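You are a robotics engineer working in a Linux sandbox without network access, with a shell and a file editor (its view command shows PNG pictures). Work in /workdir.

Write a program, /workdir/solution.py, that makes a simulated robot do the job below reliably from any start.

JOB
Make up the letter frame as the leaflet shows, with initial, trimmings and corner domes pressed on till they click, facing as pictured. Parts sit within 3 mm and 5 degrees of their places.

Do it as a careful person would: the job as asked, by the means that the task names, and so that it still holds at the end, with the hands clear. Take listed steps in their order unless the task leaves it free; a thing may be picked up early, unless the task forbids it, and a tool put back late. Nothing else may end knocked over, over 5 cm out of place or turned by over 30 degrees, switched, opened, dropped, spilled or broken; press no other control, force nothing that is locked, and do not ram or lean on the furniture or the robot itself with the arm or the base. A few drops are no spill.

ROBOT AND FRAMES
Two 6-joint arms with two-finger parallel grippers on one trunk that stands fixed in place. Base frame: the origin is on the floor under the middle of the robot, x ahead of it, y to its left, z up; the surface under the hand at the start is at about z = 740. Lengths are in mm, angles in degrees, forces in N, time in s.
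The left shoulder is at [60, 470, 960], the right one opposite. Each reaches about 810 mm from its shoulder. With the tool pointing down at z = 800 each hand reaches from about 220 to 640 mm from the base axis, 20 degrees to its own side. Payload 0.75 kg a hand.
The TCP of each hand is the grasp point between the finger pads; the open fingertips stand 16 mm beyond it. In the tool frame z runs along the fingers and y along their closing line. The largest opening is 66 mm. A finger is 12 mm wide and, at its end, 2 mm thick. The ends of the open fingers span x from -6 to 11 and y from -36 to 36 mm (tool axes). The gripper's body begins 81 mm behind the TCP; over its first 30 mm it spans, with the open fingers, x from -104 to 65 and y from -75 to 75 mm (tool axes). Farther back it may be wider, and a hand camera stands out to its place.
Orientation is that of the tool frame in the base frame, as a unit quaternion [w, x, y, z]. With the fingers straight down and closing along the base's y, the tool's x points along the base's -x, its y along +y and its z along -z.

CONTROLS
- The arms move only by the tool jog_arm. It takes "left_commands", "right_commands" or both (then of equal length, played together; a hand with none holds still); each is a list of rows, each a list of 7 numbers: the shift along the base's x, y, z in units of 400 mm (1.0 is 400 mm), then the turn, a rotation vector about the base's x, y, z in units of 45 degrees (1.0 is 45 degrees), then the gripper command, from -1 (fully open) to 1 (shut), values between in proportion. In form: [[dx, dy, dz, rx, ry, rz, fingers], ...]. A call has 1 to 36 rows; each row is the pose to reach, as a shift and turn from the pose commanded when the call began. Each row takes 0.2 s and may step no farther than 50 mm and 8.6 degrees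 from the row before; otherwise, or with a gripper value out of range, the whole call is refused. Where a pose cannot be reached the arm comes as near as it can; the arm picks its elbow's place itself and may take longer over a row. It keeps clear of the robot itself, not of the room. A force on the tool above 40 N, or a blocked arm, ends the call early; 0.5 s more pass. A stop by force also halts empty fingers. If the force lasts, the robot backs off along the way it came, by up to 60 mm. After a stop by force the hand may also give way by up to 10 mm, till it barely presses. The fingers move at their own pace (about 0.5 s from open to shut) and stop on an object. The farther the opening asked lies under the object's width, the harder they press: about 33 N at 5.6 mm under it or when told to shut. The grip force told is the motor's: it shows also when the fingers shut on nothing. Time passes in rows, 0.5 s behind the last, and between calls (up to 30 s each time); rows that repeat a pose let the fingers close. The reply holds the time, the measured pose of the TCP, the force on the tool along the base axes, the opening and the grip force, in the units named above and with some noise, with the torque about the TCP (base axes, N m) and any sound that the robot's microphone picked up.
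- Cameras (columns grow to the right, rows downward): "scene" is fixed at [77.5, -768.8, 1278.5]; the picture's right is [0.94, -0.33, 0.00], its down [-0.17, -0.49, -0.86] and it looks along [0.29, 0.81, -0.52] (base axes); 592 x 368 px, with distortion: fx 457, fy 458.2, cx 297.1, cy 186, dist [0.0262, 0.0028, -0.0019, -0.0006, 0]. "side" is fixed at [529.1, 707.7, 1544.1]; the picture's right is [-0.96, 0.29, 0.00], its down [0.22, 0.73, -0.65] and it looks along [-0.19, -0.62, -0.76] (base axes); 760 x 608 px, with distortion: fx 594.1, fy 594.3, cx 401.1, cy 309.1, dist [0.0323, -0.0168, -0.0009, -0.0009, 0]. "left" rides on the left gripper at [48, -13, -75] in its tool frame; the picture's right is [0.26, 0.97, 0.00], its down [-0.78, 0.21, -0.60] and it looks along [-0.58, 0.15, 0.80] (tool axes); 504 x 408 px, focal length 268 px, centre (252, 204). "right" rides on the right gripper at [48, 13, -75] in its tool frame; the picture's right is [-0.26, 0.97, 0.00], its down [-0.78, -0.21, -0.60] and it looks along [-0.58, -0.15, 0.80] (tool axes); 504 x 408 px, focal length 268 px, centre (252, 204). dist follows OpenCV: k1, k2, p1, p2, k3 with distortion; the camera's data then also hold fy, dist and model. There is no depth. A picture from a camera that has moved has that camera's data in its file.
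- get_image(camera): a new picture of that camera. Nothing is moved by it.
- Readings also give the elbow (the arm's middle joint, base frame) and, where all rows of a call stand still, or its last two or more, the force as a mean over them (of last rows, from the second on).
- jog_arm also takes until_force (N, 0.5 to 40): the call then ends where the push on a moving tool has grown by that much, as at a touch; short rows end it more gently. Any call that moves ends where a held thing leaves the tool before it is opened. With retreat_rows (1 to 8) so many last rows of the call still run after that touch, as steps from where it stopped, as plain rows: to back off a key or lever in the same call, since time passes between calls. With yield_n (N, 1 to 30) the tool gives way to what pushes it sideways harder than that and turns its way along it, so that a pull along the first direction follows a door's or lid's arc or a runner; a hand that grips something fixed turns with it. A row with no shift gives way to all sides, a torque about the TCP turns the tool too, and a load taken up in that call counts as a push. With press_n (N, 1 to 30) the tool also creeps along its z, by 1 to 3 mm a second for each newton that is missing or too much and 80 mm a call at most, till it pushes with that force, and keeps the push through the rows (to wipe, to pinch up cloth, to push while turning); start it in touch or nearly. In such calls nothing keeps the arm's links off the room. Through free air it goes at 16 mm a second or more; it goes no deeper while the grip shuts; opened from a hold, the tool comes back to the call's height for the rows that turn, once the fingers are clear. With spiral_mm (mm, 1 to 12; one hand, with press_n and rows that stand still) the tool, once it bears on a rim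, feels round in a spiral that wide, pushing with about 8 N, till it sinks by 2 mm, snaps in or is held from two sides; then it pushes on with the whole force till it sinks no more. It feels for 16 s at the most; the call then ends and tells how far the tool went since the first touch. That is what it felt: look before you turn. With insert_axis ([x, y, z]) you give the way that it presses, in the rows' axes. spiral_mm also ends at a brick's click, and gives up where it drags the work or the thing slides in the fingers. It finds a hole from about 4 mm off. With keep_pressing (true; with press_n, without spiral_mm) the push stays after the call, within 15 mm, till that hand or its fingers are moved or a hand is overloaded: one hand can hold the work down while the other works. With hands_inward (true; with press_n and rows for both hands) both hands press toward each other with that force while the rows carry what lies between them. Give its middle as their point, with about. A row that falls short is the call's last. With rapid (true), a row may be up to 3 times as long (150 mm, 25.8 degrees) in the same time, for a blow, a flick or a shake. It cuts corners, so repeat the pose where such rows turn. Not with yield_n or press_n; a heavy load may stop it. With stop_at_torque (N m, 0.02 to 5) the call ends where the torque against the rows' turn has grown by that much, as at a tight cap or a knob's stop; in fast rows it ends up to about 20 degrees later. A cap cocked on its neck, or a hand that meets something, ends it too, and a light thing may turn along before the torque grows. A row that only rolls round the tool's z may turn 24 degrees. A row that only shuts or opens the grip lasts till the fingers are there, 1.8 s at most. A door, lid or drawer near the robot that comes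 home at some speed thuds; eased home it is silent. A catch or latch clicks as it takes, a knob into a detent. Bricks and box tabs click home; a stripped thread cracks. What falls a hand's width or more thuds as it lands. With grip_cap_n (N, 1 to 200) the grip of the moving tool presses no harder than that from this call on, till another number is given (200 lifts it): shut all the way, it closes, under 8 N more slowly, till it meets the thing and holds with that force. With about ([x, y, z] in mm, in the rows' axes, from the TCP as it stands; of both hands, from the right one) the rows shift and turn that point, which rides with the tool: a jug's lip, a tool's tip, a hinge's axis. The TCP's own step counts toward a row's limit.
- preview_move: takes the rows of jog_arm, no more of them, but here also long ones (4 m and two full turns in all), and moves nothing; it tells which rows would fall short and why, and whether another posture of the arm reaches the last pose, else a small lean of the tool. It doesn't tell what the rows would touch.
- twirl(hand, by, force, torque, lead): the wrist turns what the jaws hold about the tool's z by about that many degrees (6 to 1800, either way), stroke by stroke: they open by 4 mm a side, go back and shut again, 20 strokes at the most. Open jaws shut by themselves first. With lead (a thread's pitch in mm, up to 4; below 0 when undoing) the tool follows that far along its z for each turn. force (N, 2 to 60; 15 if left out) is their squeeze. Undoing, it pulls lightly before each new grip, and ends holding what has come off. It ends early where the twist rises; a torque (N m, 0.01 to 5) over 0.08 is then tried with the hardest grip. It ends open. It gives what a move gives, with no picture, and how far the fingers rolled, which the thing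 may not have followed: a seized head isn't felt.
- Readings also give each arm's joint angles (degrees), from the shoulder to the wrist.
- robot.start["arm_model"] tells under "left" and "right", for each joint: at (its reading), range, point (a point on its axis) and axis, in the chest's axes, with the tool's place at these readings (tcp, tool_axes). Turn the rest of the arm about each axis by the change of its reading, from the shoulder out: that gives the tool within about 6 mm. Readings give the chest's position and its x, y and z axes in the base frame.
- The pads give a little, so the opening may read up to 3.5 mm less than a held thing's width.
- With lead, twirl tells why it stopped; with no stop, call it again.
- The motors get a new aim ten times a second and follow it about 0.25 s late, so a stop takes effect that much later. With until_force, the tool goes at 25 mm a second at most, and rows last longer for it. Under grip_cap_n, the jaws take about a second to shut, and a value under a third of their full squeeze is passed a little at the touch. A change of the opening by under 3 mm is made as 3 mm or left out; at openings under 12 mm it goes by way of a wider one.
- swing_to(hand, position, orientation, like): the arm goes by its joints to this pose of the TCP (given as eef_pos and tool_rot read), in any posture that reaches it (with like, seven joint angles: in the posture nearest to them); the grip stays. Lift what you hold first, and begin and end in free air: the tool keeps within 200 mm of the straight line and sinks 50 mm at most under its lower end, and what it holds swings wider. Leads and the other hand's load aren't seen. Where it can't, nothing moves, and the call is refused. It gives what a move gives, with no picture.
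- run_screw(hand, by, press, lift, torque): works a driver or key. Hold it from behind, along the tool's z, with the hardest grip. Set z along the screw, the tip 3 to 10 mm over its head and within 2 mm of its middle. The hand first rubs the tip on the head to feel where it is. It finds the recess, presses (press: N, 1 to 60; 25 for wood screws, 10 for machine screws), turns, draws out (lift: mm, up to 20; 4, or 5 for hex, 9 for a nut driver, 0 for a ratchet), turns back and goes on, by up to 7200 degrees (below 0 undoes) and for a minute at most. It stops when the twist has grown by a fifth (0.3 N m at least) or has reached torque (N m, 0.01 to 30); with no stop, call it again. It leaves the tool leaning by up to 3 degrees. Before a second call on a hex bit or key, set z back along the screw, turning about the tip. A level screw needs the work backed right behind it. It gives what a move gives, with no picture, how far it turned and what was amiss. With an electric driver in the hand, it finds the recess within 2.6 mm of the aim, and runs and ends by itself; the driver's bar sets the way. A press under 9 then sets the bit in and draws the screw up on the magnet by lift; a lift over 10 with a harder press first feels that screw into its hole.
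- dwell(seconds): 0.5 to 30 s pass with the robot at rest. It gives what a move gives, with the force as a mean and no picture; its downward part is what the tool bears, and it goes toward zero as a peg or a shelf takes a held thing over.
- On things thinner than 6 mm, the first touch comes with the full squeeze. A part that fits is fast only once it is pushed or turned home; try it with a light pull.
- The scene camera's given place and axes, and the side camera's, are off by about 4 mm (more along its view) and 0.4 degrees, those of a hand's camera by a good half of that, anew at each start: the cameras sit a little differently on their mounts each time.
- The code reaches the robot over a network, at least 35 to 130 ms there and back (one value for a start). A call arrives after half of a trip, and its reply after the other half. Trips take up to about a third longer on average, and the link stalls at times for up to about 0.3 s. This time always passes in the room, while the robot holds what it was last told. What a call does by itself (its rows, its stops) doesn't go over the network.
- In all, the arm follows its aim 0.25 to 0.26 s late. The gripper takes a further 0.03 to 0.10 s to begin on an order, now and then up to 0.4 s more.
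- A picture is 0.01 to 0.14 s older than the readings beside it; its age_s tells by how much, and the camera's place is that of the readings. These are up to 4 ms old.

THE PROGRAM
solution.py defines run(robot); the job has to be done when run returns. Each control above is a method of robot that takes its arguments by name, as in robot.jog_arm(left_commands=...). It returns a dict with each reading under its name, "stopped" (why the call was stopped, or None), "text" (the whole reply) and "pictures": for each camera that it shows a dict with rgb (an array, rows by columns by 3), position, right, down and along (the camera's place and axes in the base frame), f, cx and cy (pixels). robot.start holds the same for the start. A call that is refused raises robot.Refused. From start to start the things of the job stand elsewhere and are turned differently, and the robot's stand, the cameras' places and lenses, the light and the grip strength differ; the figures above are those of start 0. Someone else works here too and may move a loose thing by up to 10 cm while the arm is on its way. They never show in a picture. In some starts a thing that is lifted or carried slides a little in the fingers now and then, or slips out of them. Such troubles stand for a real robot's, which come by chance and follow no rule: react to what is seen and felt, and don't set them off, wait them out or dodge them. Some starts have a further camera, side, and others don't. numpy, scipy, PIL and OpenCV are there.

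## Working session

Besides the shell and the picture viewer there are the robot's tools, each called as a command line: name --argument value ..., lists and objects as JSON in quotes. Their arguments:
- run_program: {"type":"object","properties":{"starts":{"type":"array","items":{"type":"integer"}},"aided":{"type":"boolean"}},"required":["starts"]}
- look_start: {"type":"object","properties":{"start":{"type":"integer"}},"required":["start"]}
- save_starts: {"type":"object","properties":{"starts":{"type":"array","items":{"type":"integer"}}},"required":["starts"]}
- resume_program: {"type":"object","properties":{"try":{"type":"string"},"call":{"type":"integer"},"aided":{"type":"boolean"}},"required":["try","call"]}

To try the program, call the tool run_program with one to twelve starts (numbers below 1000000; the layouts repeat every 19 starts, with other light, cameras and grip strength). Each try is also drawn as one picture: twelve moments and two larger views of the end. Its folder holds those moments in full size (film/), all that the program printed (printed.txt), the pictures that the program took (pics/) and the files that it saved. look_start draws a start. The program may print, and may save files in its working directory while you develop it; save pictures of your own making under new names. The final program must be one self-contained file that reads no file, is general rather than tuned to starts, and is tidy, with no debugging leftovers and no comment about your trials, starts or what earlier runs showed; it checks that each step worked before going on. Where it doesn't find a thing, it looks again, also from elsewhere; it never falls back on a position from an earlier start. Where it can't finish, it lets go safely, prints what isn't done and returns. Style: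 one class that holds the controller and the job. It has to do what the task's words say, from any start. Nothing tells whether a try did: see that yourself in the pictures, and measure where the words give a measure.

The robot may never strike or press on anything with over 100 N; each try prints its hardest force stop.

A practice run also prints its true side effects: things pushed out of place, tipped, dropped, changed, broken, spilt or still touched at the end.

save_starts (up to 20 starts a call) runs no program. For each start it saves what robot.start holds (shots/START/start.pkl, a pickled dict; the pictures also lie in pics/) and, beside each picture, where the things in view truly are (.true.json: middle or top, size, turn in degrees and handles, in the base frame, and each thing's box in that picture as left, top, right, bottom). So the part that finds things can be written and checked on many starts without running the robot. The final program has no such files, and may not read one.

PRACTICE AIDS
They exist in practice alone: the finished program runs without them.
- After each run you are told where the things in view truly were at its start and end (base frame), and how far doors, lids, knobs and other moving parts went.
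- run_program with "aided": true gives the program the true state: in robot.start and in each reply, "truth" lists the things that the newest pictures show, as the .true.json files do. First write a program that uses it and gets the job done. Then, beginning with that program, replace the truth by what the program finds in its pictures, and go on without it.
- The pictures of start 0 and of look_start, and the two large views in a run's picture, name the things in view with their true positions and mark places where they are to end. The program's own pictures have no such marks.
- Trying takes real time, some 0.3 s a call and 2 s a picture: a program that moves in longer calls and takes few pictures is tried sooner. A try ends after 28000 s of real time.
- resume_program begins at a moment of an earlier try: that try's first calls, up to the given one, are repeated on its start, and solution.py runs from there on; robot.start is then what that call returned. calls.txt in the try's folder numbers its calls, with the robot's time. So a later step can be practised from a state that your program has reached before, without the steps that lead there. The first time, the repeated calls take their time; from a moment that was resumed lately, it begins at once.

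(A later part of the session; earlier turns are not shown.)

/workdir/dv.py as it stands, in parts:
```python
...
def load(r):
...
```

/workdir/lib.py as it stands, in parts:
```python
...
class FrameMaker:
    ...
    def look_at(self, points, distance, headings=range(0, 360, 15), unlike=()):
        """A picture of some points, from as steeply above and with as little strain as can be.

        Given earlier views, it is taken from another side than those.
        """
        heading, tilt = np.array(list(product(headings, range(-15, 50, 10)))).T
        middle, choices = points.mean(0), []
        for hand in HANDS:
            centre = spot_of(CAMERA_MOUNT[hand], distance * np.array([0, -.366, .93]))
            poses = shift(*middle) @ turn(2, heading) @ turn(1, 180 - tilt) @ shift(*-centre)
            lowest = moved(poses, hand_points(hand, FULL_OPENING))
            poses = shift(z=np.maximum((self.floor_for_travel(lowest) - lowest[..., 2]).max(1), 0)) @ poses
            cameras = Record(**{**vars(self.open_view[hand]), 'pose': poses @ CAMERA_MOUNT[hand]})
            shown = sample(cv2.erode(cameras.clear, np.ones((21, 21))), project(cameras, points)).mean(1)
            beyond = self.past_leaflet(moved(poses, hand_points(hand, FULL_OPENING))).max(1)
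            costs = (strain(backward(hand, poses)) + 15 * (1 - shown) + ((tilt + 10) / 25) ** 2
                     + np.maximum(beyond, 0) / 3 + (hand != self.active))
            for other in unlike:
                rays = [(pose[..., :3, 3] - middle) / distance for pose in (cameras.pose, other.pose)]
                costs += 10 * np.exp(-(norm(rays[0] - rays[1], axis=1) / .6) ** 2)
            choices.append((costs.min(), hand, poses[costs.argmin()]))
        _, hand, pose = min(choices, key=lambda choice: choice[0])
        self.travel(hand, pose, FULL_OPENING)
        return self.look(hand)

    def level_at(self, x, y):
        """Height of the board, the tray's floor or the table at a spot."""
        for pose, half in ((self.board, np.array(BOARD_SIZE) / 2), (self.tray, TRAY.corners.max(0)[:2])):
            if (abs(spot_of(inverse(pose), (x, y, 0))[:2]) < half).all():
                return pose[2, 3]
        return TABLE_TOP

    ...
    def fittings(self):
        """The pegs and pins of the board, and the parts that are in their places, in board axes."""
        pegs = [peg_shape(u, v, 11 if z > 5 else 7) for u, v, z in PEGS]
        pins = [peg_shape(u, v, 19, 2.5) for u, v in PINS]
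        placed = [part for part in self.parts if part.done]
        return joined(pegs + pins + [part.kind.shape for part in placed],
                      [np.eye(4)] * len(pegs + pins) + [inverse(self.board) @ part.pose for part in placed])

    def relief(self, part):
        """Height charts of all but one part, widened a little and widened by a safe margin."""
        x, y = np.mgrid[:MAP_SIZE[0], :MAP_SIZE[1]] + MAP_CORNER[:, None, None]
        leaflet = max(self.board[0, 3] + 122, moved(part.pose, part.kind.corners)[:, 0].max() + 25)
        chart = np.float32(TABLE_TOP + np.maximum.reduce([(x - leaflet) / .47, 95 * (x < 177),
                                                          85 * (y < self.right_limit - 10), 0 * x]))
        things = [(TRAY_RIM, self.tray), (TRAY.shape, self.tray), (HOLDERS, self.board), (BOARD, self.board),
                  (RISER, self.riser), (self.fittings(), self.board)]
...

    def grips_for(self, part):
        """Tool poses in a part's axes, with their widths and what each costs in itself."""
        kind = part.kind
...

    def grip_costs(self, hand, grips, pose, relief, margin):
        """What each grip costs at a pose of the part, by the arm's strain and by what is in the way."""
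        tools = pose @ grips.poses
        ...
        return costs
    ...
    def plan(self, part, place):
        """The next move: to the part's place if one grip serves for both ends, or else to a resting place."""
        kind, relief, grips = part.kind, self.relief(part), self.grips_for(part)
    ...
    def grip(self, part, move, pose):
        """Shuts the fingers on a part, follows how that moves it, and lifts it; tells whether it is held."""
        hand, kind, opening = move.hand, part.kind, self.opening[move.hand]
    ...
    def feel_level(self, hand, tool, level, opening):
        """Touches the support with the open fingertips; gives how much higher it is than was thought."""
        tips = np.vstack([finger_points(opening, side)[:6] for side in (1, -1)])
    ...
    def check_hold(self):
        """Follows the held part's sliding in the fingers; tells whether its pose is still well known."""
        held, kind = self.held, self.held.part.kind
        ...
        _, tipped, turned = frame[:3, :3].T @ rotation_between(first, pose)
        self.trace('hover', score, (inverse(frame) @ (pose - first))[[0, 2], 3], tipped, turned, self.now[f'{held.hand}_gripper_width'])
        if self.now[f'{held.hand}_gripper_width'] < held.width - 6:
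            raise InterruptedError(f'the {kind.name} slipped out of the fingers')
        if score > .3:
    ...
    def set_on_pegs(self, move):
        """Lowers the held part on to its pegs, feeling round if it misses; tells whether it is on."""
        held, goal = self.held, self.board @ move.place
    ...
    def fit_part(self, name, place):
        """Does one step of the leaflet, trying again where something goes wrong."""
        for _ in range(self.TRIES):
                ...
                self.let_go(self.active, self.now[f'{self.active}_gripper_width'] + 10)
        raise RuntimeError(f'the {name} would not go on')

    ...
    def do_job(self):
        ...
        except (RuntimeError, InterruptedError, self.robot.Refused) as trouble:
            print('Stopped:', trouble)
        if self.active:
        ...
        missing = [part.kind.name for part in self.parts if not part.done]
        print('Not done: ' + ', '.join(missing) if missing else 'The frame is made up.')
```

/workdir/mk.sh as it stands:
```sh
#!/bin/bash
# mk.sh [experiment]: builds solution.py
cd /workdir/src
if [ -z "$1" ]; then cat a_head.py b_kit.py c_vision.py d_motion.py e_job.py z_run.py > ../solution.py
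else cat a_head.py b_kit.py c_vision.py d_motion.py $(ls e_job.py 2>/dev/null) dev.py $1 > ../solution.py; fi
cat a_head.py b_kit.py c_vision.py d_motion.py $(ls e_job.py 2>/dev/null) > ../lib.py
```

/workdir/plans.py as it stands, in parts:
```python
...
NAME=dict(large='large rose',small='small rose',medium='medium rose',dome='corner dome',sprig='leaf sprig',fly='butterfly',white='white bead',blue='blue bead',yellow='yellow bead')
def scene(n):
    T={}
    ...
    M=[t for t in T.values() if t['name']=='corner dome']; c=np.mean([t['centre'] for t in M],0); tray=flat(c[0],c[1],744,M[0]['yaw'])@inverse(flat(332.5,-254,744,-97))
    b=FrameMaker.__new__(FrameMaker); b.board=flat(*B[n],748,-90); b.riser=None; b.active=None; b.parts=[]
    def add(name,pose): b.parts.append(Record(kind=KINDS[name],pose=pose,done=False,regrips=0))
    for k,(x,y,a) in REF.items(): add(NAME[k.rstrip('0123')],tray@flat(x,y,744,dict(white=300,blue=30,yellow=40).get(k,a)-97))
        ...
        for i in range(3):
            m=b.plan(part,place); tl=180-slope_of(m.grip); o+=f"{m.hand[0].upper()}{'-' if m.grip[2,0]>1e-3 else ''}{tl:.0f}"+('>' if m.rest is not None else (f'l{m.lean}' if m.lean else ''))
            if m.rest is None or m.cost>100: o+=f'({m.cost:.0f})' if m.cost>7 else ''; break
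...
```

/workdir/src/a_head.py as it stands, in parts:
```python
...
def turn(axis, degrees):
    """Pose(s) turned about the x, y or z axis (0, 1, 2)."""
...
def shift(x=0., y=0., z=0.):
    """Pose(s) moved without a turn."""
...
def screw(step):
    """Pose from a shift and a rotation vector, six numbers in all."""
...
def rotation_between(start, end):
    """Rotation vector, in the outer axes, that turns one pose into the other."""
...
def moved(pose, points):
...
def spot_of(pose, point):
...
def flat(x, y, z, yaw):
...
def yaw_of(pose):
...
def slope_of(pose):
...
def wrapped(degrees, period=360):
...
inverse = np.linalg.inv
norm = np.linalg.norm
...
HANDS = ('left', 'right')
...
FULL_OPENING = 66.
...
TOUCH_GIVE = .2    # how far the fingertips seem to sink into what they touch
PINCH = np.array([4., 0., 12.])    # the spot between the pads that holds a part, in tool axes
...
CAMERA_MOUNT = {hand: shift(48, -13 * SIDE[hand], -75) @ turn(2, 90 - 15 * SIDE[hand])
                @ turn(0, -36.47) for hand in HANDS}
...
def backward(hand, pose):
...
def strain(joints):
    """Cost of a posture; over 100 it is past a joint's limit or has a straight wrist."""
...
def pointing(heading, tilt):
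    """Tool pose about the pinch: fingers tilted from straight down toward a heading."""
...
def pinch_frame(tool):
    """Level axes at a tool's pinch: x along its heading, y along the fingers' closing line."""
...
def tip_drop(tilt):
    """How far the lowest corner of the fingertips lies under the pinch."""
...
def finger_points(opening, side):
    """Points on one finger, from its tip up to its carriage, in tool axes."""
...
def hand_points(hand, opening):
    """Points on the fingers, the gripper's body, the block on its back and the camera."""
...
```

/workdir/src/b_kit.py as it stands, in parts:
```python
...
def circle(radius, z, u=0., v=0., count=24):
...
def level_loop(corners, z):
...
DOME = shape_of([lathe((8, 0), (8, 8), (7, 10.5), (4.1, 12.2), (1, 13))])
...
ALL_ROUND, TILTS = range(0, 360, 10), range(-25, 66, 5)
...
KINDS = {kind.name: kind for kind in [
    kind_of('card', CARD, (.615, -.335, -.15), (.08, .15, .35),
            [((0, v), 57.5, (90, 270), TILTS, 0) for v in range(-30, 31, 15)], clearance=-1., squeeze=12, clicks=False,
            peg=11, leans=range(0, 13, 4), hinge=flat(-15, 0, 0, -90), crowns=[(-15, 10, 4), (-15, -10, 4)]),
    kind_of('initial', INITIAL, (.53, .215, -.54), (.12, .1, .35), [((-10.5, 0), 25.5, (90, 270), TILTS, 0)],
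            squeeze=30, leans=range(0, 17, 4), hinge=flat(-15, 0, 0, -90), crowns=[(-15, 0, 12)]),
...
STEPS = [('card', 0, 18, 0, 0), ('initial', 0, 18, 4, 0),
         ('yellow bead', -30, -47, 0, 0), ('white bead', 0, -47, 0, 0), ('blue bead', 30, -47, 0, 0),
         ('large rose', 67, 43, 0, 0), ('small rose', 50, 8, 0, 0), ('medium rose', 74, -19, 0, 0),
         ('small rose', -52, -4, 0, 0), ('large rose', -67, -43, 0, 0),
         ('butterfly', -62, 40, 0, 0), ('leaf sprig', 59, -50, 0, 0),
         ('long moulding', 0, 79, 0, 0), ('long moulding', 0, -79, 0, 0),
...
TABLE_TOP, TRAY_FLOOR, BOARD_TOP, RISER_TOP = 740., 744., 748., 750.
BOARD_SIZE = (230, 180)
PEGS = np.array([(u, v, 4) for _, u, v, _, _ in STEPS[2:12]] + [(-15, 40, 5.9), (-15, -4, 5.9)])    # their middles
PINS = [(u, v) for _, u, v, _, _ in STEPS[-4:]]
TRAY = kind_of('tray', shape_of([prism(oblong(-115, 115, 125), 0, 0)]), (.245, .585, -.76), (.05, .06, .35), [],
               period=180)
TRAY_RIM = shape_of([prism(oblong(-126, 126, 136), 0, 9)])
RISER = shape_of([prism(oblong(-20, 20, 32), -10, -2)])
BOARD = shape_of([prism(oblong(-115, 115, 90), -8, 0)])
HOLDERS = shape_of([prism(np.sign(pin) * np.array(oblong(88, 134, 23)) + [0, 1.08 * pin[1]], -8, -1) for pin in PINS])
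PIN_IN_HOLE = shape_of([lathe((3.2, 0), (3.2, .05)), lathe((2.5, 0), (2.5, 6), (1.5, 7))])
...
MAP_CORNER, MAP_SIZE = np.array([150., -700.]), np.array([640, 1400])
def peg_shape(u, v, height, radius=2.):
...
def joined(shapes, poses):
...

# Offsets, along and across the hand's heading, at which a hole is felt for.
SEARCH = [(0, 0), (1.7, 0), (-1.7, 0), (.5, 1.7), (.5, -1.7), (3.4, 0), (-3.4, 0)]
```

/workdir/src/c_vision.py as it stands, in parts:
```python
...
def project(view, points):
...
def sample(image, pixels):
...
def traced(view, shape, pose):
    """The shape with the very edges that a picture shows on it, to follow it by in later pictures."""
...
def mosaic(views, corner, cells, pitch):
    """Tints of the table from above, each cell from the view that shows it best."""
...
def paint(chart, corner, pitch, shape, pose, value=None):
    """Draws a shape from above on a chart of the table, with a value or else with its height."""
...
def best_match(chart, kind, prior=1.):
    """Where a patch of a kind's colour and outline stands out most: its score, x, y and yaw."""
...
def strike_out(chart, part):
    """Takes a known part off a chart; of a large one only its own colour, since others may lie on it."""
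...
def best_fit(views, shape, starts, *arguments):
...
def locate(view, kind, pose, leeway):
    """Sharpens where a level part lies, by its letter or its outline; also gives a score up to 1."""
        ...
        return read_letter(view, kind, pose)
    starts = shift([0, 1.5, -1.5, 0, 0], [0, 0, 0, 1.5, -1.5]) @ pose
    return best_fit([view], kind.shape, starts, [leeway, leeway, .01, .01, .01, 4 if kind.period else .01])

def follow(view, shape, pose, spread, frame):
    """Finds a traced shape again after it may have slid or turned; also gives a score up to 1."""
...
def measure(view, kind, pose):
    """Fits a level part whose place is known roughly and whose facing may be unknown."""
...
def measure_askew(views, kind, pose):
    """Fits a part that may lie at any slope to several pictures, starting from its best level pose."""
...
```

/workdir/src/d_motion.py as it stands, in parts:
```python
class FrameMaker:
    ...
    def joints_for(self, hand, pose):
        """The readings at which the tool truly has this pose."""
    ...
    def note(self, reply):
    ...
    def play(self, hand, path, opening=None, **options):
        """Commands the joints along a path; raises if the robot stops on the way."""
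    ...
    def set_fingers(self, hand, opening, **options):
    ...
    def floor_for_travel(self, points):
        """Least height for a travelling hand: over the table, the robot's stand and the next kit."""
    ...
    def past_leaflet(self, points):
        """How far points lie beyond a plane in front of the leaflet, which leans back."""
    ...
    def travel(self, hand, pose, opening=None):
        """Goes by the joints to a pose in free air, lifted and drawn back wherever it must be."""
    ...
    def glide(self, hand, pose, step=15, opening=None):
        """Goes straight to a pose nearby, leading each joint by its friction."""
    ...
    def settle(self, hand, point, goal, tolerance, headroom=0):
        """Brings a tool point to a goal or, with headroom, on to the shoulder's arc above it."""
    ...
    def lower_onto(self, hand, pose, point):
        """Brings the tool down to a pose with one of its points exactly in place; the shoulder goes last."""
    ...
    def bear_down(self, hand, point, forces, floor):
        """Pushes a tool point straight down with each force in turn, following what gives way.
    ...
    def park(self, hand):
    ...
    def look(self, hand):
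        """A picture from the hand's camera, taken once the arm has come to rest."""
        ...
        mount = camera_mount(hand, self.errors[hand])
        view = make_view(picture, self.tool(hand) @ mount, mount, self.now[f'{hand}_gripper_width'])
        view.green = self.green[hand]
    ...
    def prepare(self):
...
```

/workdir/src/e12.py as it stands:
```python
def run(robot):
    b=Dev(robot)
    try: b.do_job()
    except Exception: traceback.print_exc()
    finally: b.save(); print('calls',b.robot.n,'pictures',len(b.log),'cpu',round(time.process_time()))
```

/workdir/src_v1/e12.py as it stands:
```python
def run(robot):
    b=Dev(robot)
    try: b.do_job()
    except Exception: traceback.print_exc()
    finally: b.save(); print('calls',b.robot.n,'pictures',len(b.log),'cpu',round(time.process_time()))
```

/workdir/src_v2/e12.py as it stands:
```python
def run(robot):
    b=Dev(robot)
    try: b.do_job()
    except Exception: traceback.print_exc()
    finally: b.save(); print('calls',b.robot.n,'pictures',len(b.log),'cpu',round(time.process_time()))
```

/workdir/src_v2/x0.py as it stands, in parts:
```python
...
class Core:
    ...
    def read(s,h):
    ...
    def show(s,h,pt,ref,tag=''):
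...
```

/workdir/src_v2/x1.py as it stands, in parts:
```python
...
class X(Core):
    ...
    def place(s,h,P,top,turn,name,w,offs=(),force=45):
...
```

```bash
cd /workdir && cat > src/e_job.py <<'E'
    # ------------------------------------------------------------ finding the parts

    def look_at(self, points, distance, headings=range(0, 360, 15), unlike=()):
        """A picture of some points, from as steeply above and with as little strain as can be.

        Given earlier views, it is taken by the same hand from another side than those.
        """
        heading, tilt = np.array(list(product(headings, range(-15, 50, 10)))).T
        middle, choices = points.mean(0), []
        for hand in HANDS:
            centre = spot_of(CAMERA_MOUNT[hand], distance * np.array([0, -.366, .93]))
            poses = shift(*middle) @ turn(2, heading) @ turn(1, 180 - tilt) @ shift(*-centre)
            lowest = moved(poses, hand_points(hand, FULL_OPENING))
            poses = shift(z=np.maximum((self.floor_for_travel(lowest) - lowest[..., 2]).max(1), 0)) @ poses
            cameras = Record(**{**vars(self.open_view[hand]), 'pose': poses @ CAMERA_MOUNT[hand]})
            shown = sample(cv2.erode(cameras.clear, np.ones((21, 21))), project(cameras, points)).mean(1)
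            beyond = self.past_leaflet(moved(poses, hand_points(hand, FULL_OPENING))).max(1)
            costs = (strain(backward(hand, poses)) + 15 * (1 - shown) + ((tilt + 10) / 25) ** 2
                     + np.maximum(beyond, 0) / 3 + (hand != self.active) * (1 + 6 * len(unlike)))
            for other in unlike:
                rays = [(pose[..., :3, 3] - middle) / distance for pose in (cameras.pose, other.pose)]
                costs += 10 * np.exp(-(norm(rays[0] - rays[1], axis=1) / .6) ** 2)
            choices.append((costs.min(), hand, poses[costs.argmin()]))
        _, hand, pose = min(choices, key=lambda choice: choice[0])
        self.travel(hand, pose, FULL_OPENING)
        return self.look(hand)

    def close_view(self, kind, pose, unlike=()):
        return self.look_at(moved(pose, kind.corners), 130 + .6 * kind.size, unlike=unlike)

    def level_at(self, x, y):
        """Height of the board, the tray's floor or the table at a spot."""
        for pose, half in ((self.board, np.array(BOARD_SIZE) / 2), (self.tray, TRAY.corners.max(0)[:2])):
            if (abs(spot_of(inverse(pose), (x, y, 0))[:2]) < half).all():
                return pose[2, 3]
        return TABLE_TOP

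    def plausible(self, chart, kind):
        """Weights for where a kind may lie: left of the next kit, small parts mostly in the tray,
        and less so where it was sought in vain."""
        x, y = np.moveaxis(chart.grid, -1, 0)
        weights = np.float32(y > self.right_limit)
        if kind.size < 60:
            weights *= .6 * (x < self.board[0, 3] + 120)
            paint(weights, chart.corner, chart.pitch, TRAY.shape, self.tray, 1)
        for doubted, spot in self.doubts:
            if doubted is kind:
                weights[norm(chart.grid - spot, axis=-1) < 15] *= .7
        return weights

    def survey(self, sought=None):
        """Looks the whole table over, each time from other places; tells whether all loose parts show."""
        variant, views = self.surveys % 3, []
        self.surveys += 1
        for u, v in ((-350, -140), (-350, 50), (-110, -130), (110, -130), (300, -130), (300, 40), (0, 0)):
            spot = spot_of(self.board, (u, v - 30 * variant, 0))
            headings = np.arange(-20, 21, 10) - np.sign(spot[1]) * 25 * variant
            views.append(self.look_at(moved(shift(*spot), circle(20, 0)), 320 - 30 * variant, headings=headings))
        chart = mosaic(views, MAP_CORNER, tuple(MAP_SIZE // 2), 2.)
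        _, x, y, yaw = best_match(chart, TRAY)
        self.tray = flat(x, y, TRAY_FLOOR, yaw)
        self.right_limit = moved(self.tray, TRAY_RIM.solids[0])[:, 1].min() - 10
        return self.share_out(chart, sought)

    def share_out(self, chart, sought):
        """Gives each loose part its best patch, the sought kind and then the clearest first."""
        queue, complete = [], True
        for part in self.parts:
            if part.done:
                strike_out(chart, part)
            else:
                queue.append((np.inf, part))
        while queue:
            _, part = queue.pop(0)
            score, x, y, yaw = best_match(chart, part.kind, self.plausible(chart, part.kind))
            evidence = score * np.sqrt(part.kind.size) * (1.5 if part.kind is sought else 1)
            if queue and evidence < queue[0][0]:
                queue = [(min(bound, evidence) if other.kind is part.kind else bound, other) for bound, other in queue]
                queue = sorted([(evidence, part)] + queue, key=lambda entry: -entry[0])
            elif score > .13:
                part.pose = flat(x, y, self.level_at(x, y), yaw)
                strike_out(chart, part)
            else:
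                complete = False
        return complete

    def find_near(self, view, part):
        """The best level pose of a part in a view of where it was thought to lie, and its score."""
        kind, expected = part.kind, part.pose[:2, 3]
        reach = 110 + kind.size / 2
        chart = mosaic([view], expected - reach, (int(reach / .75),) * 2, 1.5)
        for other in self.parts:
            if other is not part and other.pose is not None:
                strike_out(chart, other)
        nearness = 1 - .3 * np.minimum(norm(chart.grid - expected, axis=-1) / 60, 1)
        match, x, y, yaw = best_match(chart, kind, self.plausible(chart, kind) * nearness)
        if match < .1:
            (x, y), yaw = expected, yaw_of(part.pose)
        pose, score = measure(view, kind, flat(x, y, self.level_at(x, y), yaw))
        self.trace('inspect', kind.name, match, score, pose[:3, 3], yaw_of(pose), pose[:2, 3] - expected)
        return pose, score

    def inspect(self, part):
        """Looks closely at a loose part, from several sides if it may lie askew; tells whether it was measured."""
        kind, part.askew = part.kind, False
        for _ in range(3):
            expected, views = part.pose, [self.close_view(kind, part.pose)]
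            part.pose, score = self.find_near(views[0], part)
            if norm((part.pose - expected)[:2, 3]) < 20:
                break
        if score > .58 and not part.suspect:
            return True
        for _ in range(2):
            views.append(self.close_view(kind, part.pose, views))
        pose, agreement = measure_askew(views, kind, part.pose)
        lowest = moved(pose, kind.corners)[:, 2].min() - part.pose[2, 3]
        self.trace('askew', agreement, pose[:3, 3], slope_of(pose), lowest)
        if agreement > .5 and (slope_of(pose) > min(12, 500 / kind.size) or lowest > 3):
            part.pose, part.askew = pose, True
            return True
        part.pose, score = max([(part.pose, score)] + [self.find_near(view, part) for view in views[1:]],
                               key=lambda fit: fit[1])
        if score < .5:
            self.doubts.append((kind, part.pose[:2, 3]))
        return score >= .5

    # ------------------------------------------------------------ choosing grips

    def fittings(self):
        """The pegs and pins of the board, and the parts that are in their places, in board axes."""
        pegs = [peg_shape(u, v, 11 if z > 5 else 7) for u, v, z in PEGS]
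        pins = [peg_shape(u, v, 19, 2.5) for u, v in PINS]
        placed = [part for part in self.parts if part.done]
        return joined(pegs + pins + [part.kind.shape for part in placed],
                      [np.eye(4)] * len(pegs + pins) + [inverse(self.board) @ part.pose for part in placed])

    def relief(self, part):
        """Height charts of all but one part, widened a little and widened by a safe margin."""
        x, y = np.mgrid[:MAP_SIZE[0], :MAP_SIZE[1]] + MAP_CORNER[:, None, None]
        leaflet = max(self.board[0, 3] + 122, moved(part.pose, part.kind.corners)[:, 0].max() + 25)
        chart = np.float32(TABLE_TOP + np.maximum.reduce([(x - leaflet) / .47, 120 * (x < 185),
                                                          85 * (y < self.right_limit - 10), 0 * x]))
        things = [(TRAY_RIM, self.tray), (TRAY.shape, self.tray), (HOLDERS, self.board), (BOARD, self.board),
                  (RISER, self.riser), (self.fittings(), self.board)]
        things += [(other.kind.shape, other.pose) for other in self.parts if other is not part and not other.done]
        for shape, pose in things:
            if pose is not None:
                paint(chart, MAP_CORNER, 1, shape, pose)
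        return [cv2.dilate(chart, cv2.getStructuringElement(cv2.MORPH_ELLIPSE, (size, size))) for size in (3, 11)]

    def grips_for(self, part):
        """Tool poses in a part's axes, with their widths and what each costs in itself."""
        kind = part.kind
        u, v, width, heading, tilt, toll = np.array(
            [(*spot, width, heading, tilt, toll) for spot, width, headings, tilts, toll in kind.grips
             for heading, tilt in product(headings, range(-115, 156, 10) if part.askew else tilts)]).T
        clearance = max(kind.clearance, self.level_at(*part.pose[:2, 3]) - part.pose[2, 3] + .7)
        poses = shift(u, v, clearance + tip_drop(np.clip(tilt, -25, 65))) @ pointing(heading, tilt)
        costs = toll + (np.hypot(u, v) / 45) ** 2
        if part.askew:
            costs += ((part.pose @ poses)[:, 2, 1] / .2) ** 2
        else:
            costs += (tilt / np.where(tilt > 0, 30, 20)) ** 2
        for bad in part.bad_grips:
            costs += 4 * np.exp(-(norm(rotation_between(poses, bad), axis=1) / 12) ** 2)
        return Record(poses=poses, widths=width, costs=costs)

    def grip_costs(self, hand, grips, pose, relief, margin):
        """What each grip costs at a pose of the part, by the arm's strain and by what is in the way."""
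        tools = pose @ grips.poses
        costs = np.maximum(strain(backward(hand, tools)), strain(backward(hand, shift(z=35) @ tools)))
        near_limit = (costs > 3) & (costs < 130)
        if near_limit.any():
            costs[near_limit] = np.maximum(*[strain(self.joints_for(hand, shift(z=z) @ tools[near_limit])) for z in (0, 35)])
        for width in set(grips.widths[costs < 100]):
            chosen = (costs < 100) & (grips.widths == width)
            points = hand_points(hand, min(width + margin, FULL_OPENING))
            world = moved(tools[chosen], points)
            heights = world[..., 2] - 5 * (points[:, 2] < -30)
            hard, soft = ((sample(chart, world[..., 1::-1] - MAP_CORNER[::-1]) - heights).max(1) for chart in relief)
            costs[chosen] += 100 * (hard > 1.5) + np.clip(soft - 1.5, 0, 2)
        return costs

    def costs_at(self, grips, pose, relief, margin):
        return np.array([self.grip_costs(hand, grips, pose, relief, margin) for hand in HANDS])

    def best_move(self, grips, costs):
        """The cheapest hand and grip, given what they cost at the ends of a move."""
        side, number = np.unravel_index((costs + grips.costs).argmin(), costs.shape)
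        return Record(cost=costs[side, number] + grips.costs[number], hand=HANDS[side], grip=grips.poses[number],
                      width=grips.widths[number], rest=None)

    def resting_places(self, part, relief):
        """Level poses in which a part may be put down: where it lies, or between the arms."""
        kind, (x, y, z) = part.kind, part.pose[:3, 3]
        grid = moved(self.board, level_loop(list(product(range(-195, 196, 15), range(-200, 1, 10))), 0))
        grid[:, 2] = TABLE_TOP
        spots = [np.array([x, y, z if z == RISER_TOP else self.level_at(x, y)])]
        footprint = np.vstack([kind.corners * share for share in np.linspace(0, 1.1, 12)])
        footprint = np.unique(np.round(footprint[:, :2] / 4), axis=0) * 4
        yaws = yaw_of(self.board) + np.arange(0, 360, 15 if kind.size > 50 else 30)
        taken = []
        for spot in spots + sorted(grid, key=lambda spot: np.hypot(spot[0] - 60, abs(spot[1]) + 470)):
            if len(taken) < 6 and all(norm(spot - other) > 28 for other in taken):
                poses = flat(*spot, yaws)
                under = sample(relief[1], moved(poses, level_loop(footprint, 0))[..., 1::-1] - MAP_CORNER[::-1])
                free = under.max(1) < spot[2] + .5
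                if free.any():
                    taken.append(spot)
                    yield from poses[free]

    def endings(self, kind, place, early):
        """Ways on to the pegs: upright or leaning, and guided all the way or let go early."""
        for yaw, lean in product(range(0, 360, kind.period or 30), kind.leans):
            if early or lean == 0 or (abs(lean) <= 12 and not kind.clicks):
                leaning = turn(2, -yaw) @ kind.hinge @ turn(0, lean) @ inverse(kind.hinge) @ turn(2, yaw)
                yield Record(place=place @ turn(2, yaw), lean=leaning, early=early, toll=(lean / 5) ** 2 + 8 * early,
                             height=kind.peg - 4 if early else 1.5 + abs(lean) / 5)

    def plan(self, part, place):
        """The next move: to the part's place if one grip serves for both ends, or else to a resting place."""
        relief, grips = self.relief(part), self.grips_for(part)
        taking, endings = self.costs_at(grips, part.pose, relief, 14), []
        for early in (False, True):
            if not any((ending.costs + grips.costs).min() < 12 for ending in endings):
                for ending in self.endings(part.kind, place, early):
                    pose = self.board @ ending.place @ shift(z=ending.height) @ ending.lean
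                    ending.costs = self.costs_at(grips, pose, relief, 6) + ending.toll
                    endings.append(ending)
        setting = np.min([ending.costs for ending in endings], 0)
        ending = min(endings, key=lambda ending: (taking + ending.costs + grips.costs).min())
        best = self.best_move(grips, taking + ending.costs + 1000 * part.askew)
        best.ending, toll = ending, 4 + 4 * part.regrips
        for rest in self.resting_places(part, relief) if best.cost > toll + 1 else []:
            there = self.costs_at(grips, rest, relief, 14)
            move = self.best_move(grips, taking + there)
            move.rest = rest
            if not part.askew:
                move.cost += toll + self.best_move(grips, there + setting).cost
            best = min(best, move, key=lambda move: move.cost)
        return best

    # ------------------------------------------------------------ handling

    def pick_up(self, part, move):
        """Finds a part from just above it, feels its support and grips it; tells whether it is held."""
        hand, kind, opening = move.hand, part.kind, min(move.width + 14, FULL_OPENING)
        self.travel(hand, shift(z=33) @ part.pose @ move.grip, opening)
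        view = self.look(hand)
        if part.askew:
            pose, score = best_fit([view], kind.shape, NEARBY @ part.pose, [3, 3, .01, .01, .01, .01], shift(*part.pose[:3, 3]))
            self.trace('above', hand, score, (pose - part.pose)[:2, 3])
            pose = pose if score > .45 else part.pose
            self.lower_onto(hand, pose @ move.grip, PINCH)
            return self.grip(part, move, pose)
        pose, score = locate(view, kind, part.pose, 3)
        self.trace('above', hand, score, (pose - part.pose)[:2, 3], wrapped(yaw_of(pose) - yaw_of(part.pose)))
        if score < .45 or norm((pose - part.pose)[:2, 3]) > 8:
            return False
        rise = self.feel_level(hand, pose @ move.grip, self.level_at(*pose[:2, 3]), opening)
        self.trace('rise', rise)
        if abs(rise) > 5.5:
            self.rise(hand, 35)
            return False
        return self.grip(part, move, locate(view, kind, shift(z=rise) @ pose, 2)[0])

    def grip(self, part, move, pose):
        """Shuts the fingers on a part, follows how that moves it, and lifts it; tells whether it is held."""
        hand, kind, opening = move.hand, part.kind, self.opening[move.hand]
        self.glide(hand, pose @ move.grip, 4)
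        self.settle(hand, PINCH, spot_of(pose @ move.grip, PINCH), .6)
        edges = traced(self.look(hand), kind.shape, pose)
        self.set_fingers(hand, 0, grip_cap_n=kind.squeeze)
        view = self.look(hand)
        tool, width = self.tool(hand), self.now[f'{hand}_gripper_width']
        centred = shift(*-(inverse(tool) @ pose @ move.grip)[1, 3] * tool[:3, 1]) @ pose
        gripped, score = follow(view, edges, centred, [1.1, .7, .01, .01, .01, 3 if kind.period else .01],
                                pinch_frame(tool))
        self.trace('shut', width, score, (inverse(pinch_frame(tool)) @ (gripped - centred))[:2, 3], wrapped(yaw_of(gripped) - yaw_of(pose)))
        if not (width > .6 * move.width if part.askew else abs(width - move.width) < 3 and score > .25):
            self.let_go(hand, opening)
            return False
        in_tool = inverse(tool) @ (gripped if score > .25 else centred)
        self.held = Record(hand=hand, part=part, pose=in_tool, first_pose=in_tool, width=width,
                           edges=traced(view, kind.shape, tool @ in_tool))
        self.rise(hand, 12 + 10 * part.askew, 4)
        return True

    def feel_level(self, hand, tool, level, opening):
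        """Touches the support with the open fingertips; gives how much higher it is than was thought."""
        tips = np.vstack([finger_points(opening, side)[:6] for side in (1, -1)])
        lowest = moved(tool, tips)[:, 2]
        tip = tips[lowest < lowest.min() + .3].mean(0)
        self.lower_onto(hand, shift(z=level - lowest.min()) @ tool, tip)
        return self.bear_down(hand, tip, [(4, np.inf)], level - 7) + TOUCH_GIVE - level

    def set_lightly(self, pose):
        """Lowers the held part till it bears; gives how much higher than this pose that is."""
        hand, point = self.held.hand, self.held.pose[:3, 3]
        self.lower_onto(hand, shift(z=1) @ pose @ inverse(self.held.pose), point)
        return self.bear_down(hand, point, [(3.5, np.inf)], pose[2, 3] - 6) + TOUCH_GIVE - pose[2, 3]

    def check_hold(self, view):
        """Follows the held part's sliding in the fingers; tells whether its pose is still well known."""
        held, kind, tool = self.held, self.held.part.kind, self.tool(self.held.hand)
        frame, first = pinch_frame(tool), tool @ held.first_pose
        pose, score = follow(view, held.edges, first, [.3, .05, 1.5, .1, 3, 4 if kind.period else .01], frame)
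        _, tipped, turned = frame[:3, :3].T @ rotation_between(first, pose)
        self.trace('hover', score, (inverse(frame) @ (pose - first))[[0, 2], 3], tipped, turned, self.now[f'{held.hand}_gripper_width'])
        if not self.still_holding():
            raise InterruptedError(f'the {kind.name} slipped out of the fingers')
        if score > .3:
            held.pose = inverse(tool) @ pose
        return score > .3 and abs(tipped) < 10 and abs(turned) < 3 and norm((pose - first)[:3, 3]) < 4

    def still_holding(self):
        return self.held is not None and self.now[f'{self.held.hand}_gripper_width'] > .5 * self.held.width

    def let_go(self, hand, opening):
        self.held = None
        self.play(hand, [self.aim[hand]] * 4, opening)
        self.rise(hand, 35, 7)

    def put_down(self, pose):
        hand, part = self.held.hand, self.held.part
        self.travel(hand, shift(z=30) @ pose @ inverse(self.held.pose))
        sure = self.check_hold(self.look(hand))
        rise = self.set_lightly(pose)
        self.trace('down', rise)
        part.pose, part.suspect = pose, part.askew or not sure or abs(rise) > 3.5
        part.regrips, part.askew = part.regrips + (not part.askew), False
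        self.let_go(hand, self.held.width + 10)

    def set_aside(self):
        """Puts the held part down wherever that is easiest."""
        held, relief = self.held, self.relief(self.held.part)
        grips = Record(poses=inverse(held.pose)[None], widths=np.array([held.width]))
        self.put_down(min(self.resting_places(held.part, relief),
                          key=lambda rest: self.grip_costs(held.hand, grips, rest, relief, 10)[0]))

    def recover(self):
        """After a stop: frees the hand, and notes where a part that slipped out has fallen."""
        hand, held = self.active, self.held
        self.note(self.robot.dwell(seconds=1))
        if self.still_holding():
            self.rise(hand, 20)
            return self.set_aside()
        if held:
            x, y = (self.tool(hand) @ held.pose)[:2, 3]
            held.part.pose = flat(x, y, self.level_at(x, y), yaw_of(self.tool(hand) @ held.pose))
            held.part.suspect = True
        self.let_go(hand, self.now[f'{hand}_gripper_width'] + 10)

    # ------------------------------------------------------------ fitting a part

    def feel_goal(self, goal, raised):
        """Sharpens the held part's place by setting it on the peg beside its hole, and by the sight of a pin."""
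        hand, kind = self.held.hand, self.held.part.kind
        view = self.look(hand)
        self.check_hold(view)
        rise = self.set_lightly(goal @ raised @ shift(*5 * self.held.pose[1, :3]))
        self.rise(hand, 10 - min(rise, 0), 4)
        felt = shift(z=rise if abs(rise) < 4 else 0) @ goal
        if kind.shape is not DOME:
            self.trace('felt', rise)
            return felt
        seen, score = best_fit([view], PIN_IN_HOLE, NEARBY @ felt, [3, 3, .01, .01, .01, .01], None, (3, 2, 1.3, .9, .7))
        self.trace('felt', rise, score, (inverse(pinch_frame(self.tool(hand))) @ (seen - felt))[:2, 3])
        return seen if score > .6 else felt

    def set_on_pegs(self, ending):
        """Lowers the held part on to its pegs, feeling round if it misses; tells whether it is on."""
        held, goal = self.held, self.board @ ending.place
        hand, kind = held.hand, held.part.kind
        raised = shift(z=kind.peg) @ ending.lean
        self.travel(hand, shift(z=28) @ goal @ raised @ inverse(held.pose))
        if ending.early or kind.shape is DOME:
            goal = self.feel_goal(goal, raised)
        over, way = goal @ raised, 0
        top, home = over[2, 3], kind.clicks and not ending.early
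        floor = top - kind.peg + (-1.5 if home else ending.height)
        entered = top - 2 if ending.early else top - 3 if home or ending.toll else floor + 2.5
        forces = [(4, np.inf), (8, np.inf), (11, np.inf)]
        forces += [(force, entered) for force in range(14, int(.8 * kind.squeeze) + 1, 3) if home]
        for along, across in SEARCH:
            if not self.check_hold(self.look(hand)):
                break
            tool, point = over @ inverse(held.pose), held.pose[:3, 3]
            self.lower_onto(hand, shift(*pinch_frame(tool)[:3, :3] @ [way * along, across, -.5]) @ tool, point)
            self.trace('at', (inverse(pinch_frame(tool)) @ np.r_[spot_of(self.tool(hand), point) - over[:3, 3], 0])[:3])
            height = self.bear_down(hand, point, forces, floor)
            self.trace('set', way * along, across, height - goal[2, 3], self.clicks)
            if height < entered:
                return True
            way = way or (-1 if height > top - .5 else 1)
            self.rise(hand, top + 9 - height, 4)
        return False

    def press(self, part, crown, force, offset=(0, 0)):
        """Presses on a spot of a part with the shut fingertips, ever harder till it clicks."""
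        heading, tilt = np.array(list(product(ALL_ROUND, range(0, 66, 5)))).T
        tips = finger_points(0, 1)
        contact = np.where(tilt[:, None] > 3, tips[0], tips[2])
        grips = Record(poses=turn(2, heading) @ turn(1, 180 - tilt) @ shift(*-contact.T), widths=0 * tilt,
                       costs=(tilt / 25) ** 2)
        costs = self.costs_at(grips, shift(*spot_of(part.pose, crown)), self.relief(part), 0)
        move = self.best_move(grips, costs + [[2 * (hand != self.active)] for hand in HANDS])
        hand, point = move.hand, inverse(move.grip)[:3, 3]
        self.travel(hand, shift(*spot_of(part.pose, crown) + [0, 0, 30]) @ move.grip, 20)
        pose, score = locate(self.look(hand), part.kind, part.pose, 2)
        spot = spot_of(pose if score > .55 and norm((pose - part.pose)[:2, 3]) < 3.5 else part.pose, crown)
        tool = shift(*spot) @ move.grip
        self.set_fingers(hand, 0, grip_cap_n=200)
        self.lower_onto(hand, shift(*pinch_frame(tool)[:3, :3] @ [*offset, 1]) @ tool, point)
        height = self.bear_down(hand, point, [(push, np.inf) for push in range(6, force + 1, 5)],
                                self.board[2, 3] + crown[2] - 3)
        self.trace('pressed', hand, move.cost, score, (pose - part.pose)[:2, 3], offset, height - spot[2], self.clicks)
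        self.rise(hand, 35)
        self.play(hand, [self.aim[hand]] * 3, 30)

    def straighten(self, part, twist):
        """Turns a part on its peg, as far toward a twist as one grip allows."""
        relief, grips = self.relief(part), self.grips_for(part)
        twist = np.clip(twist, -45, 45)
        move = self.best_move(grips, sum(self.costs_at(grips, part.pose @ turn(2, yaw), relief, 8) for yaw in (0, twist)))
        self.trace('straighten', move.hand, move.cost, twist)
        if move.cost < 100:
            self.travel(move.hand, shift(z=33) @ part.pose @ move.grip, move.width + 8)
            pose, _ = locate(self.look(move.hand), part.kind, part.pose, 2)
            self.lower_onto(move.hand, shift(z=1) @ pose @ move.grip, PINCH)
            self.set_fingers(move.hand, 0, grip_cap_n=part.kind.squeeze)
            self.glide(move.hand, shift(z=1) @ pose @ turn(2, twist) @ move.grip, 2)
            self.let_go(move.hand, move.width + 6)

    def facing_error(self, part, goal):
        """How far a part on its peg is turned from its place; None if it isn't seen there."""
        kind, views = part.kind, []
        pose, score = locate(self.look(self.active), kind, part.pose, 2)
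        while score < .6 or norm((pose - goal)[:2, 3]) > 3.5:
            self.trace('unsure', score, (inverse(goal) @ pose)[:3, 3], wrapped(yaw_of(pose) - yaw_of(goal)))
            if len(views) == 2:
                return None
            views.append(self.close_view(kind, goal, views))
            pose, score = measure(views[-1], kind, part.pose)
        self.trace('placed', score, (inverse(goal) @ pose)[:3, 3], wrapped(yaw_of(pose) - yaw_of(goal)))
        return wrapped(yaw_of(pose) - yaw_of(goal)) if kind.period else 0

    def secure(self, part, goal, clicks):
        """Presses a part on its peg till it has clicked, and turns it as pictured; tells whether it is so."""
        kind, offsets = part.kind, list(SEARCH[:5])
        for _ in range(10):
            error = self.facing_error(part, goal)
            if error is None:
                return self.clicks > clicks
            part.pose = goal @ flat(0, 0, 1.5 * (self.clicks == clicks), error)
            if abs(error) > 3 and kind.size < 60:
                self.straighten(part, -error)
            elif self.clicks == clicks and offsets:
                self.press(part, kind.crowns[0], 36, offsets.pop(0))
            else:
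                break
        if self.clicks == clicks or abs(error) > 5:
            raise RuntimeError(f'the {kind.name} is on its peg but would not ' + ('turn' if self.clicks > clicks else 'click'))
        return True

    def bed_in(self, part, goal):
        """Sees that the card or a moulding lies flat on its pegs, tapping it down if not; tells whether it does."""
        kind = part.kind
        crowns = np.array(kind.crowns, float)
        span = crowns[0] - crowns[1]
        for taps in range(4):
            views = [self.close_view(kind, goal)]
            views.append(self.close_view(kind, goal, views))
            starts = [goal @ screw(np.r_[0, 0, lift, np.cross(span, [0, 0, 1]) / norm(span) * slope])
                      for lift, slope in ((0, 0), (kind.peg, 0), (kind.peg / 2, 5), (kind.peg / 2, -5))]
            part.pose, score = best_fit(views, kind.shape, starts, [2, 2, 3, 3, 3, 2])
            gaps = moved(inverse(goal) @ part.pose, crowns) - crowns
            self.trace('bedded', score, gaps, slope_of(part.pose))
            if score < .5 or abs(gaps[:, :2]).max() > 4:
                break
            if gaps[:, 2].max() < 4:
                return True
            if taps < 3:
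                self.press(part, crowns[gaps[:, 2].argmax()], 11)
        return False

    def advance(self, part, place, clicks):
        """Brings a part one move nearer to its place; gives its pose there once it sits right."""
        kind = part.kind
        if not self.inspect(part):
            self.survey(kind)
            return None
        if part.pose[2, 3] == RISER_TOP:
            self.riser = part.pose
        goal = self.board @ place
        if kind.clicks and not part.askew and norm((part.pose - goal)[:2, 3]) < 3.5:
            return goal if self.secure(part, goal, clicks) else None
        move = self.plan(part, place)
        self.trace('plan', move.hand, move.cost, 'tilt', 180 - slope_of(move.grip), 'rest', (move.rest[:3, 3], yaw_of(move.rest))
                   if move.rest is not None else ('lean', slope_of(move.ending.lean), move.ending.early))
        if move.cost > 100:
            raise RuntimeError(f'no grip brings the {kind.name} to its place')
        if not self.pick_up(part, move):
            part.suspect = True
            part.bad_grips.append(move.grip)
            if len(part.bad_grips) % 2 == 0:
                self.survey(kind)
        elif move.rest is not None:
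            self.put_down(move.rest)
        elif self.set_on_pegs(move.ending):
            goal = self.board @ move.ending.place
            part.pose, part.suspect = goal, True
            self.let_go(move.hand, self.held.width + 6)
            if self.secure(part, goal, clicks) if kind.clicks else self.bed_in(part, goal):
                return goal
        else:
            part.bad_grips.append(move.grip)
            self.set_aside()
        return None

    def fit_part(self, name, place):
        """Does one step of the leaflet, trying again where something goes wrong."""
        clicks, stopped = self.clicks, False
        for _ in range(self.TRIES):
            try:
                if stopped:
                    self.recover()
                    stopped = False
                loose = [part for part in self.parts if part.kind.name == name and not part.done]
                if all(part.pose is None for part in loose):
                    self.survey(KINDS[name])
                    continue
                part = min((part for part in loose if part.pose is not None),
                           key=lambda part: norm((part.pose - self.board @ place)[:2, 3]))
                goal = self.advance(part, place, clicks)
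                if goal is not None:
                    part.pose, part.done = goal, True
                    return
            except (InterruptedError, self.robot.Refused) as stop:
                print(stop)
                self.trace('STOP', stop)
                stopped = True
        raise RuntimeError(f'the {name} would not go on')

    def trace(self, *values):
        pass

    def withdraw(self):
        """Puts down what is still held and takes the hand clear."""
        for _ in range(3):
            try:
                if self.held:
                    self.recover()
                if self.active:
                    self.park(self.active)
                return
            except (InterruptedError, self.robot.Refused) as stop:
                print(stop)

    def do_job(self):
        try:
            self.prepare()
            while not self.survey() and self.surveys < 3:
                print('Not all parts were seen; looking again.')
            for name, *place in STEPS:
                self.fit_part(name, flat(*place))
        except (RuntimeError, InterruptedError, self.robot.Refused) as trouble:
            print('Stopped:', trouble)
        self.withdraw()
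        missing = [part.kind.name for part in self.parts if not part.done]
        print('Not done: ' + ', '.join(missing) if missing else 'The frame is made up.')
E
python3 - <<'E'
s=open('/workdir/src/b_kit.py').read()
s=s.replace("# Offsets, along and across","NEARBY = shift([0, 1.5, -1.5, 0, 0], [0, 0, 0, 1.5, -1.5])    # where a fit is started from\n# Offsets, along and across")
open('/workdir/src/b_kit.py','w').write(s)
s=open('/workdir/src/c_vision.py').read()
s=s.replace("""    starts = shift([0, 1.5, -1.5, 0, 0], [0, 0, 0, 1.5, -1.5]) @ pose
    return best_fit([view], kind.shape, starts, [leeway""","""    return best_fit([view], kind.shape, NEARBY @ pose, [leeway""")
open('/workdir/src/c_vision.py','w').write(s)
s=open('/workdir/plans.py').read()
s=s.replace("done=False,regrips=0))","done=False,regrips=0,suspect=False,askew=False,bad_grips=[]))").replace("b.parts=[]","b.parts=[]; b.errors=ERR.get(n,{h:np.zeros(30) for h in HANDS})")
s=s.replace("def scene(n):","ERR=dict(zip([12,11,5,9,2,0,2,14,0,12,14,16,0],pickle.load(open('errs.pkl','rb'))))\ndef scene(n):")
s=s.replace("(f'l{m.lean}' if m.lean else '')","(f'l{slope_of(m.ending.lean):.0f}' if slope_of(m.ending.lean)>1 else '')+'e'*m.ending.early")
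open('/workdir/plans.py','w').write(s)
E
cd /workdir; ./mk.sh e12.py; (python3 plans.py 5 11 4 > p1.txt &  python3 plans.py 18 14 16 > p2.txt; wait); cat p1.txt p2.txt
```

```text
 5  c:R20 i:R-25 yb:R15 wb:R10 bb:R5 lr:R15 sr:R10 mr:R5 sr:R5>R25 lr:R25 b:R35(16) ls:R15 lm:L20>R30l4 lm:L20l4 sm:L25 sm:L20>R10 cd:R0>L40 cd:R20 cd:R20 cd:R0 4s
11  c:L0>L40l8 i:R5>L45l8e(15) yb:R40 wb:R35 bb:R30 lr:R45 sr:R35 mr:R0>R25 sr:R15>L30 lr:R0>L20 b:R25>L45 ls:R35>L45(8) lm:L35l24e(41) lm:L15l4 sm:L-15 sm:L5>R35 cd:R0>L40 cd:R45 cd:R10>L5 cd:R10 8s
 4  c:L25 i:L25 yb:R45 wb:R35 bb:R30 lr:R40 sr:R35 mr:R20 sr:R0>L10 lr:R0>L0 b:R0>L30 ls:R15>L25 lm:L35l8(9) lm:L-5 sm:L5 sm:L15>R35 cd:R0>L20 cd:R40 cd:R0>L0 cd:R10 9s
18  c:L20l4 i:L35 yb:R0>L15 wb:R0>L20 bb:R40 lr:R0>L50(16) sr:R0>L40 mr:R0>L35 sr:R0>L20 lr:R10>L10 b:R-5>L30 ls:R25>L40 lm:L25l20e(30) lm:L-10 sm:L-10 sm:L0>R35l4 cd:R0>L30 cd:R55(131) cd:R10>L5 cd:R20 13s
14  c:L-20l8 i:R0>L40 yb:R30 wb:R25 bb:R20 lr:R30 sr:R25 mr:R-10 sr:R0>L20 lr:R0>L10 b:R0>L30 ls:R20>L40 lm:L30l12(12) lm:L-10 sm:L10 sm:L0>R25 cd:R0>L30 cd:R30 cd:R40 cd:R0 10s
16  c:R30 i:R45 yb:R25 wb:R20 bb:R15 lr:R25 sr:R20 mr:R10 sr:R10>L25 lr:R30 b:R0>L40 ls:R15>L40 lm:L10>R35l8(10) lm:L-15 sm:L-10 sm:L0>R15 cd:R0>L30 cd:R25 cd:R30 cd:R0 4s
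```

```bash
cd /workdir && sed -i 's|toll=(lean / 5) \*\* 2 + 8 \* early|toll=(lean / 5) ** 2 + 3 * (lean != 0) + 8 * early|' src/e_job.py && ./mk.sh e12.py && cat > why.py <<'E'
from plans import *
def upto(n,idx):
    b=scene(n)
    for i,(name,*pl) in enumerate(STEPS):
        place=flat(*pl); part=min([p for p in b.parts if p.kind.name==name and not p.done],key=lambda p:norm((p.pose-b.board@place)[:2,3]))
        if name=='card': b.riser=part.pose
        if i==idx: return b,part,place
        part.done=True; part.pose=b.board@place
if __name__=='__main__':
    b,part,place=upto(18,17); rel=b.relief(part); g=b.grips_for(part); h='right'
    print((b.board@place)[:3,3])
    for lean in (0,5,10):
      for ht in (3,5):
        best=[]
        for yaw in range(0,360,30):
            pose=b.board@place@shift(z=ht)@turn(0,lean)@turn(2,yaw); T=pose@g.poses; J=backward(h,T); st=strain(J)
            for k in np.argsort(st)[:8]: best.append((round(st[k],1),J[k].round(1).tolist(),round(180-slope_of(g.poses[k])),round(180-slope_of(T[k])),round(float(b.grip_costs(h,Record(poses=g.poses[k:k+1],widths=g.widths[k:k+1]),pose,rel,6)[0]))))
        best.sort(); print(lean,ht,best[0],best[3],sep='\n    ')
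    c=b.costs_at(g,part.pose,rel,14); print(sorted(set((180-slope_of(g.poses[(c<100).any(0)])).round())))
E
python3 why.py
```

```text
[672. -28. 760.]
0
    3
    (np.float64(126.0), [34.6, 71.2, 39.2, 16.9, 15.4, -19.4], 55, 55, 126)
    (np.float64(126.0), [34.6, 71.2, 39.2, 16.9, 15.4, -19.4], 55, 55, 126)
0
    5
    (np.float64(123.9), [34.6, 70.9, 39.4, 16.7, 15.5, -19.3], 55, 55, 124)
    (np.float64(123.9), [34.6, 70.9, 39.4, 16.7, 15.5, -19.3], 55, 55, 124)
5
    3
    (np.float64(124.8), [35.4, 71.3, 38.4, 6.1, 16.5, -11.1], 50, 54, 125)
    (np.float64(124.8), [35.4, 71.3, 38.4, 6.1, 16.5, -11.1], 50, 54, 125)
5
    5
    (np.float64(122.7), [35.4, 71.0, 38.6, 6.0, 16.7, -11.0], 50, 54, 123)
    (np.float64(122.7), [35.4, 71.0, 38.6, 6.0, 16.7, -11.0], 50, 54, 123)
10
    3
    (np.float64(124.2), [33.4, 70.8, 41.1, 38.8, 15.0, -53.1], 50, 57, 124)
    (np.float64(124.2), [33.4, 70.8, 41.1, 38.8, 15.0, -53.1], 50, 57, 124)
10
    5
    (np.float64(122.0), [33.4, 70.6, 41.2, 38.5, 15.1, -52.9], 50, 57, 122)
    (np.float64(122.0), [33.4, 70.6, 41.2, 38.5, 15.1, -52.9], 50, 57, 122)
[np.float64(0.0), np.float64(5.0), np.float64(10.0), np.float64(15.0), np.float64(20.0), np.float64(25.0), np.float64(30.0), np.float64(35.0), np.float64(40.0), np.float64(45.0), np.float64(50.0), np.float64(55.0)]
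```

```bash
cd /workdir && cat dry.py | head -60; python3 -m pyflakes lib.py 2>&1 | head
```

```text
exec(open('solution.py').read())
class F:
    start=pickle.load(open('shots/0/start.pkl','rb'))
    def jog_arm(s,**k): return s.start
    def get_image(s,**k): return s.start
np.set_printoptions(precision=1,suppress=True)
run(F())
python3.13: No module named pyflakes
```

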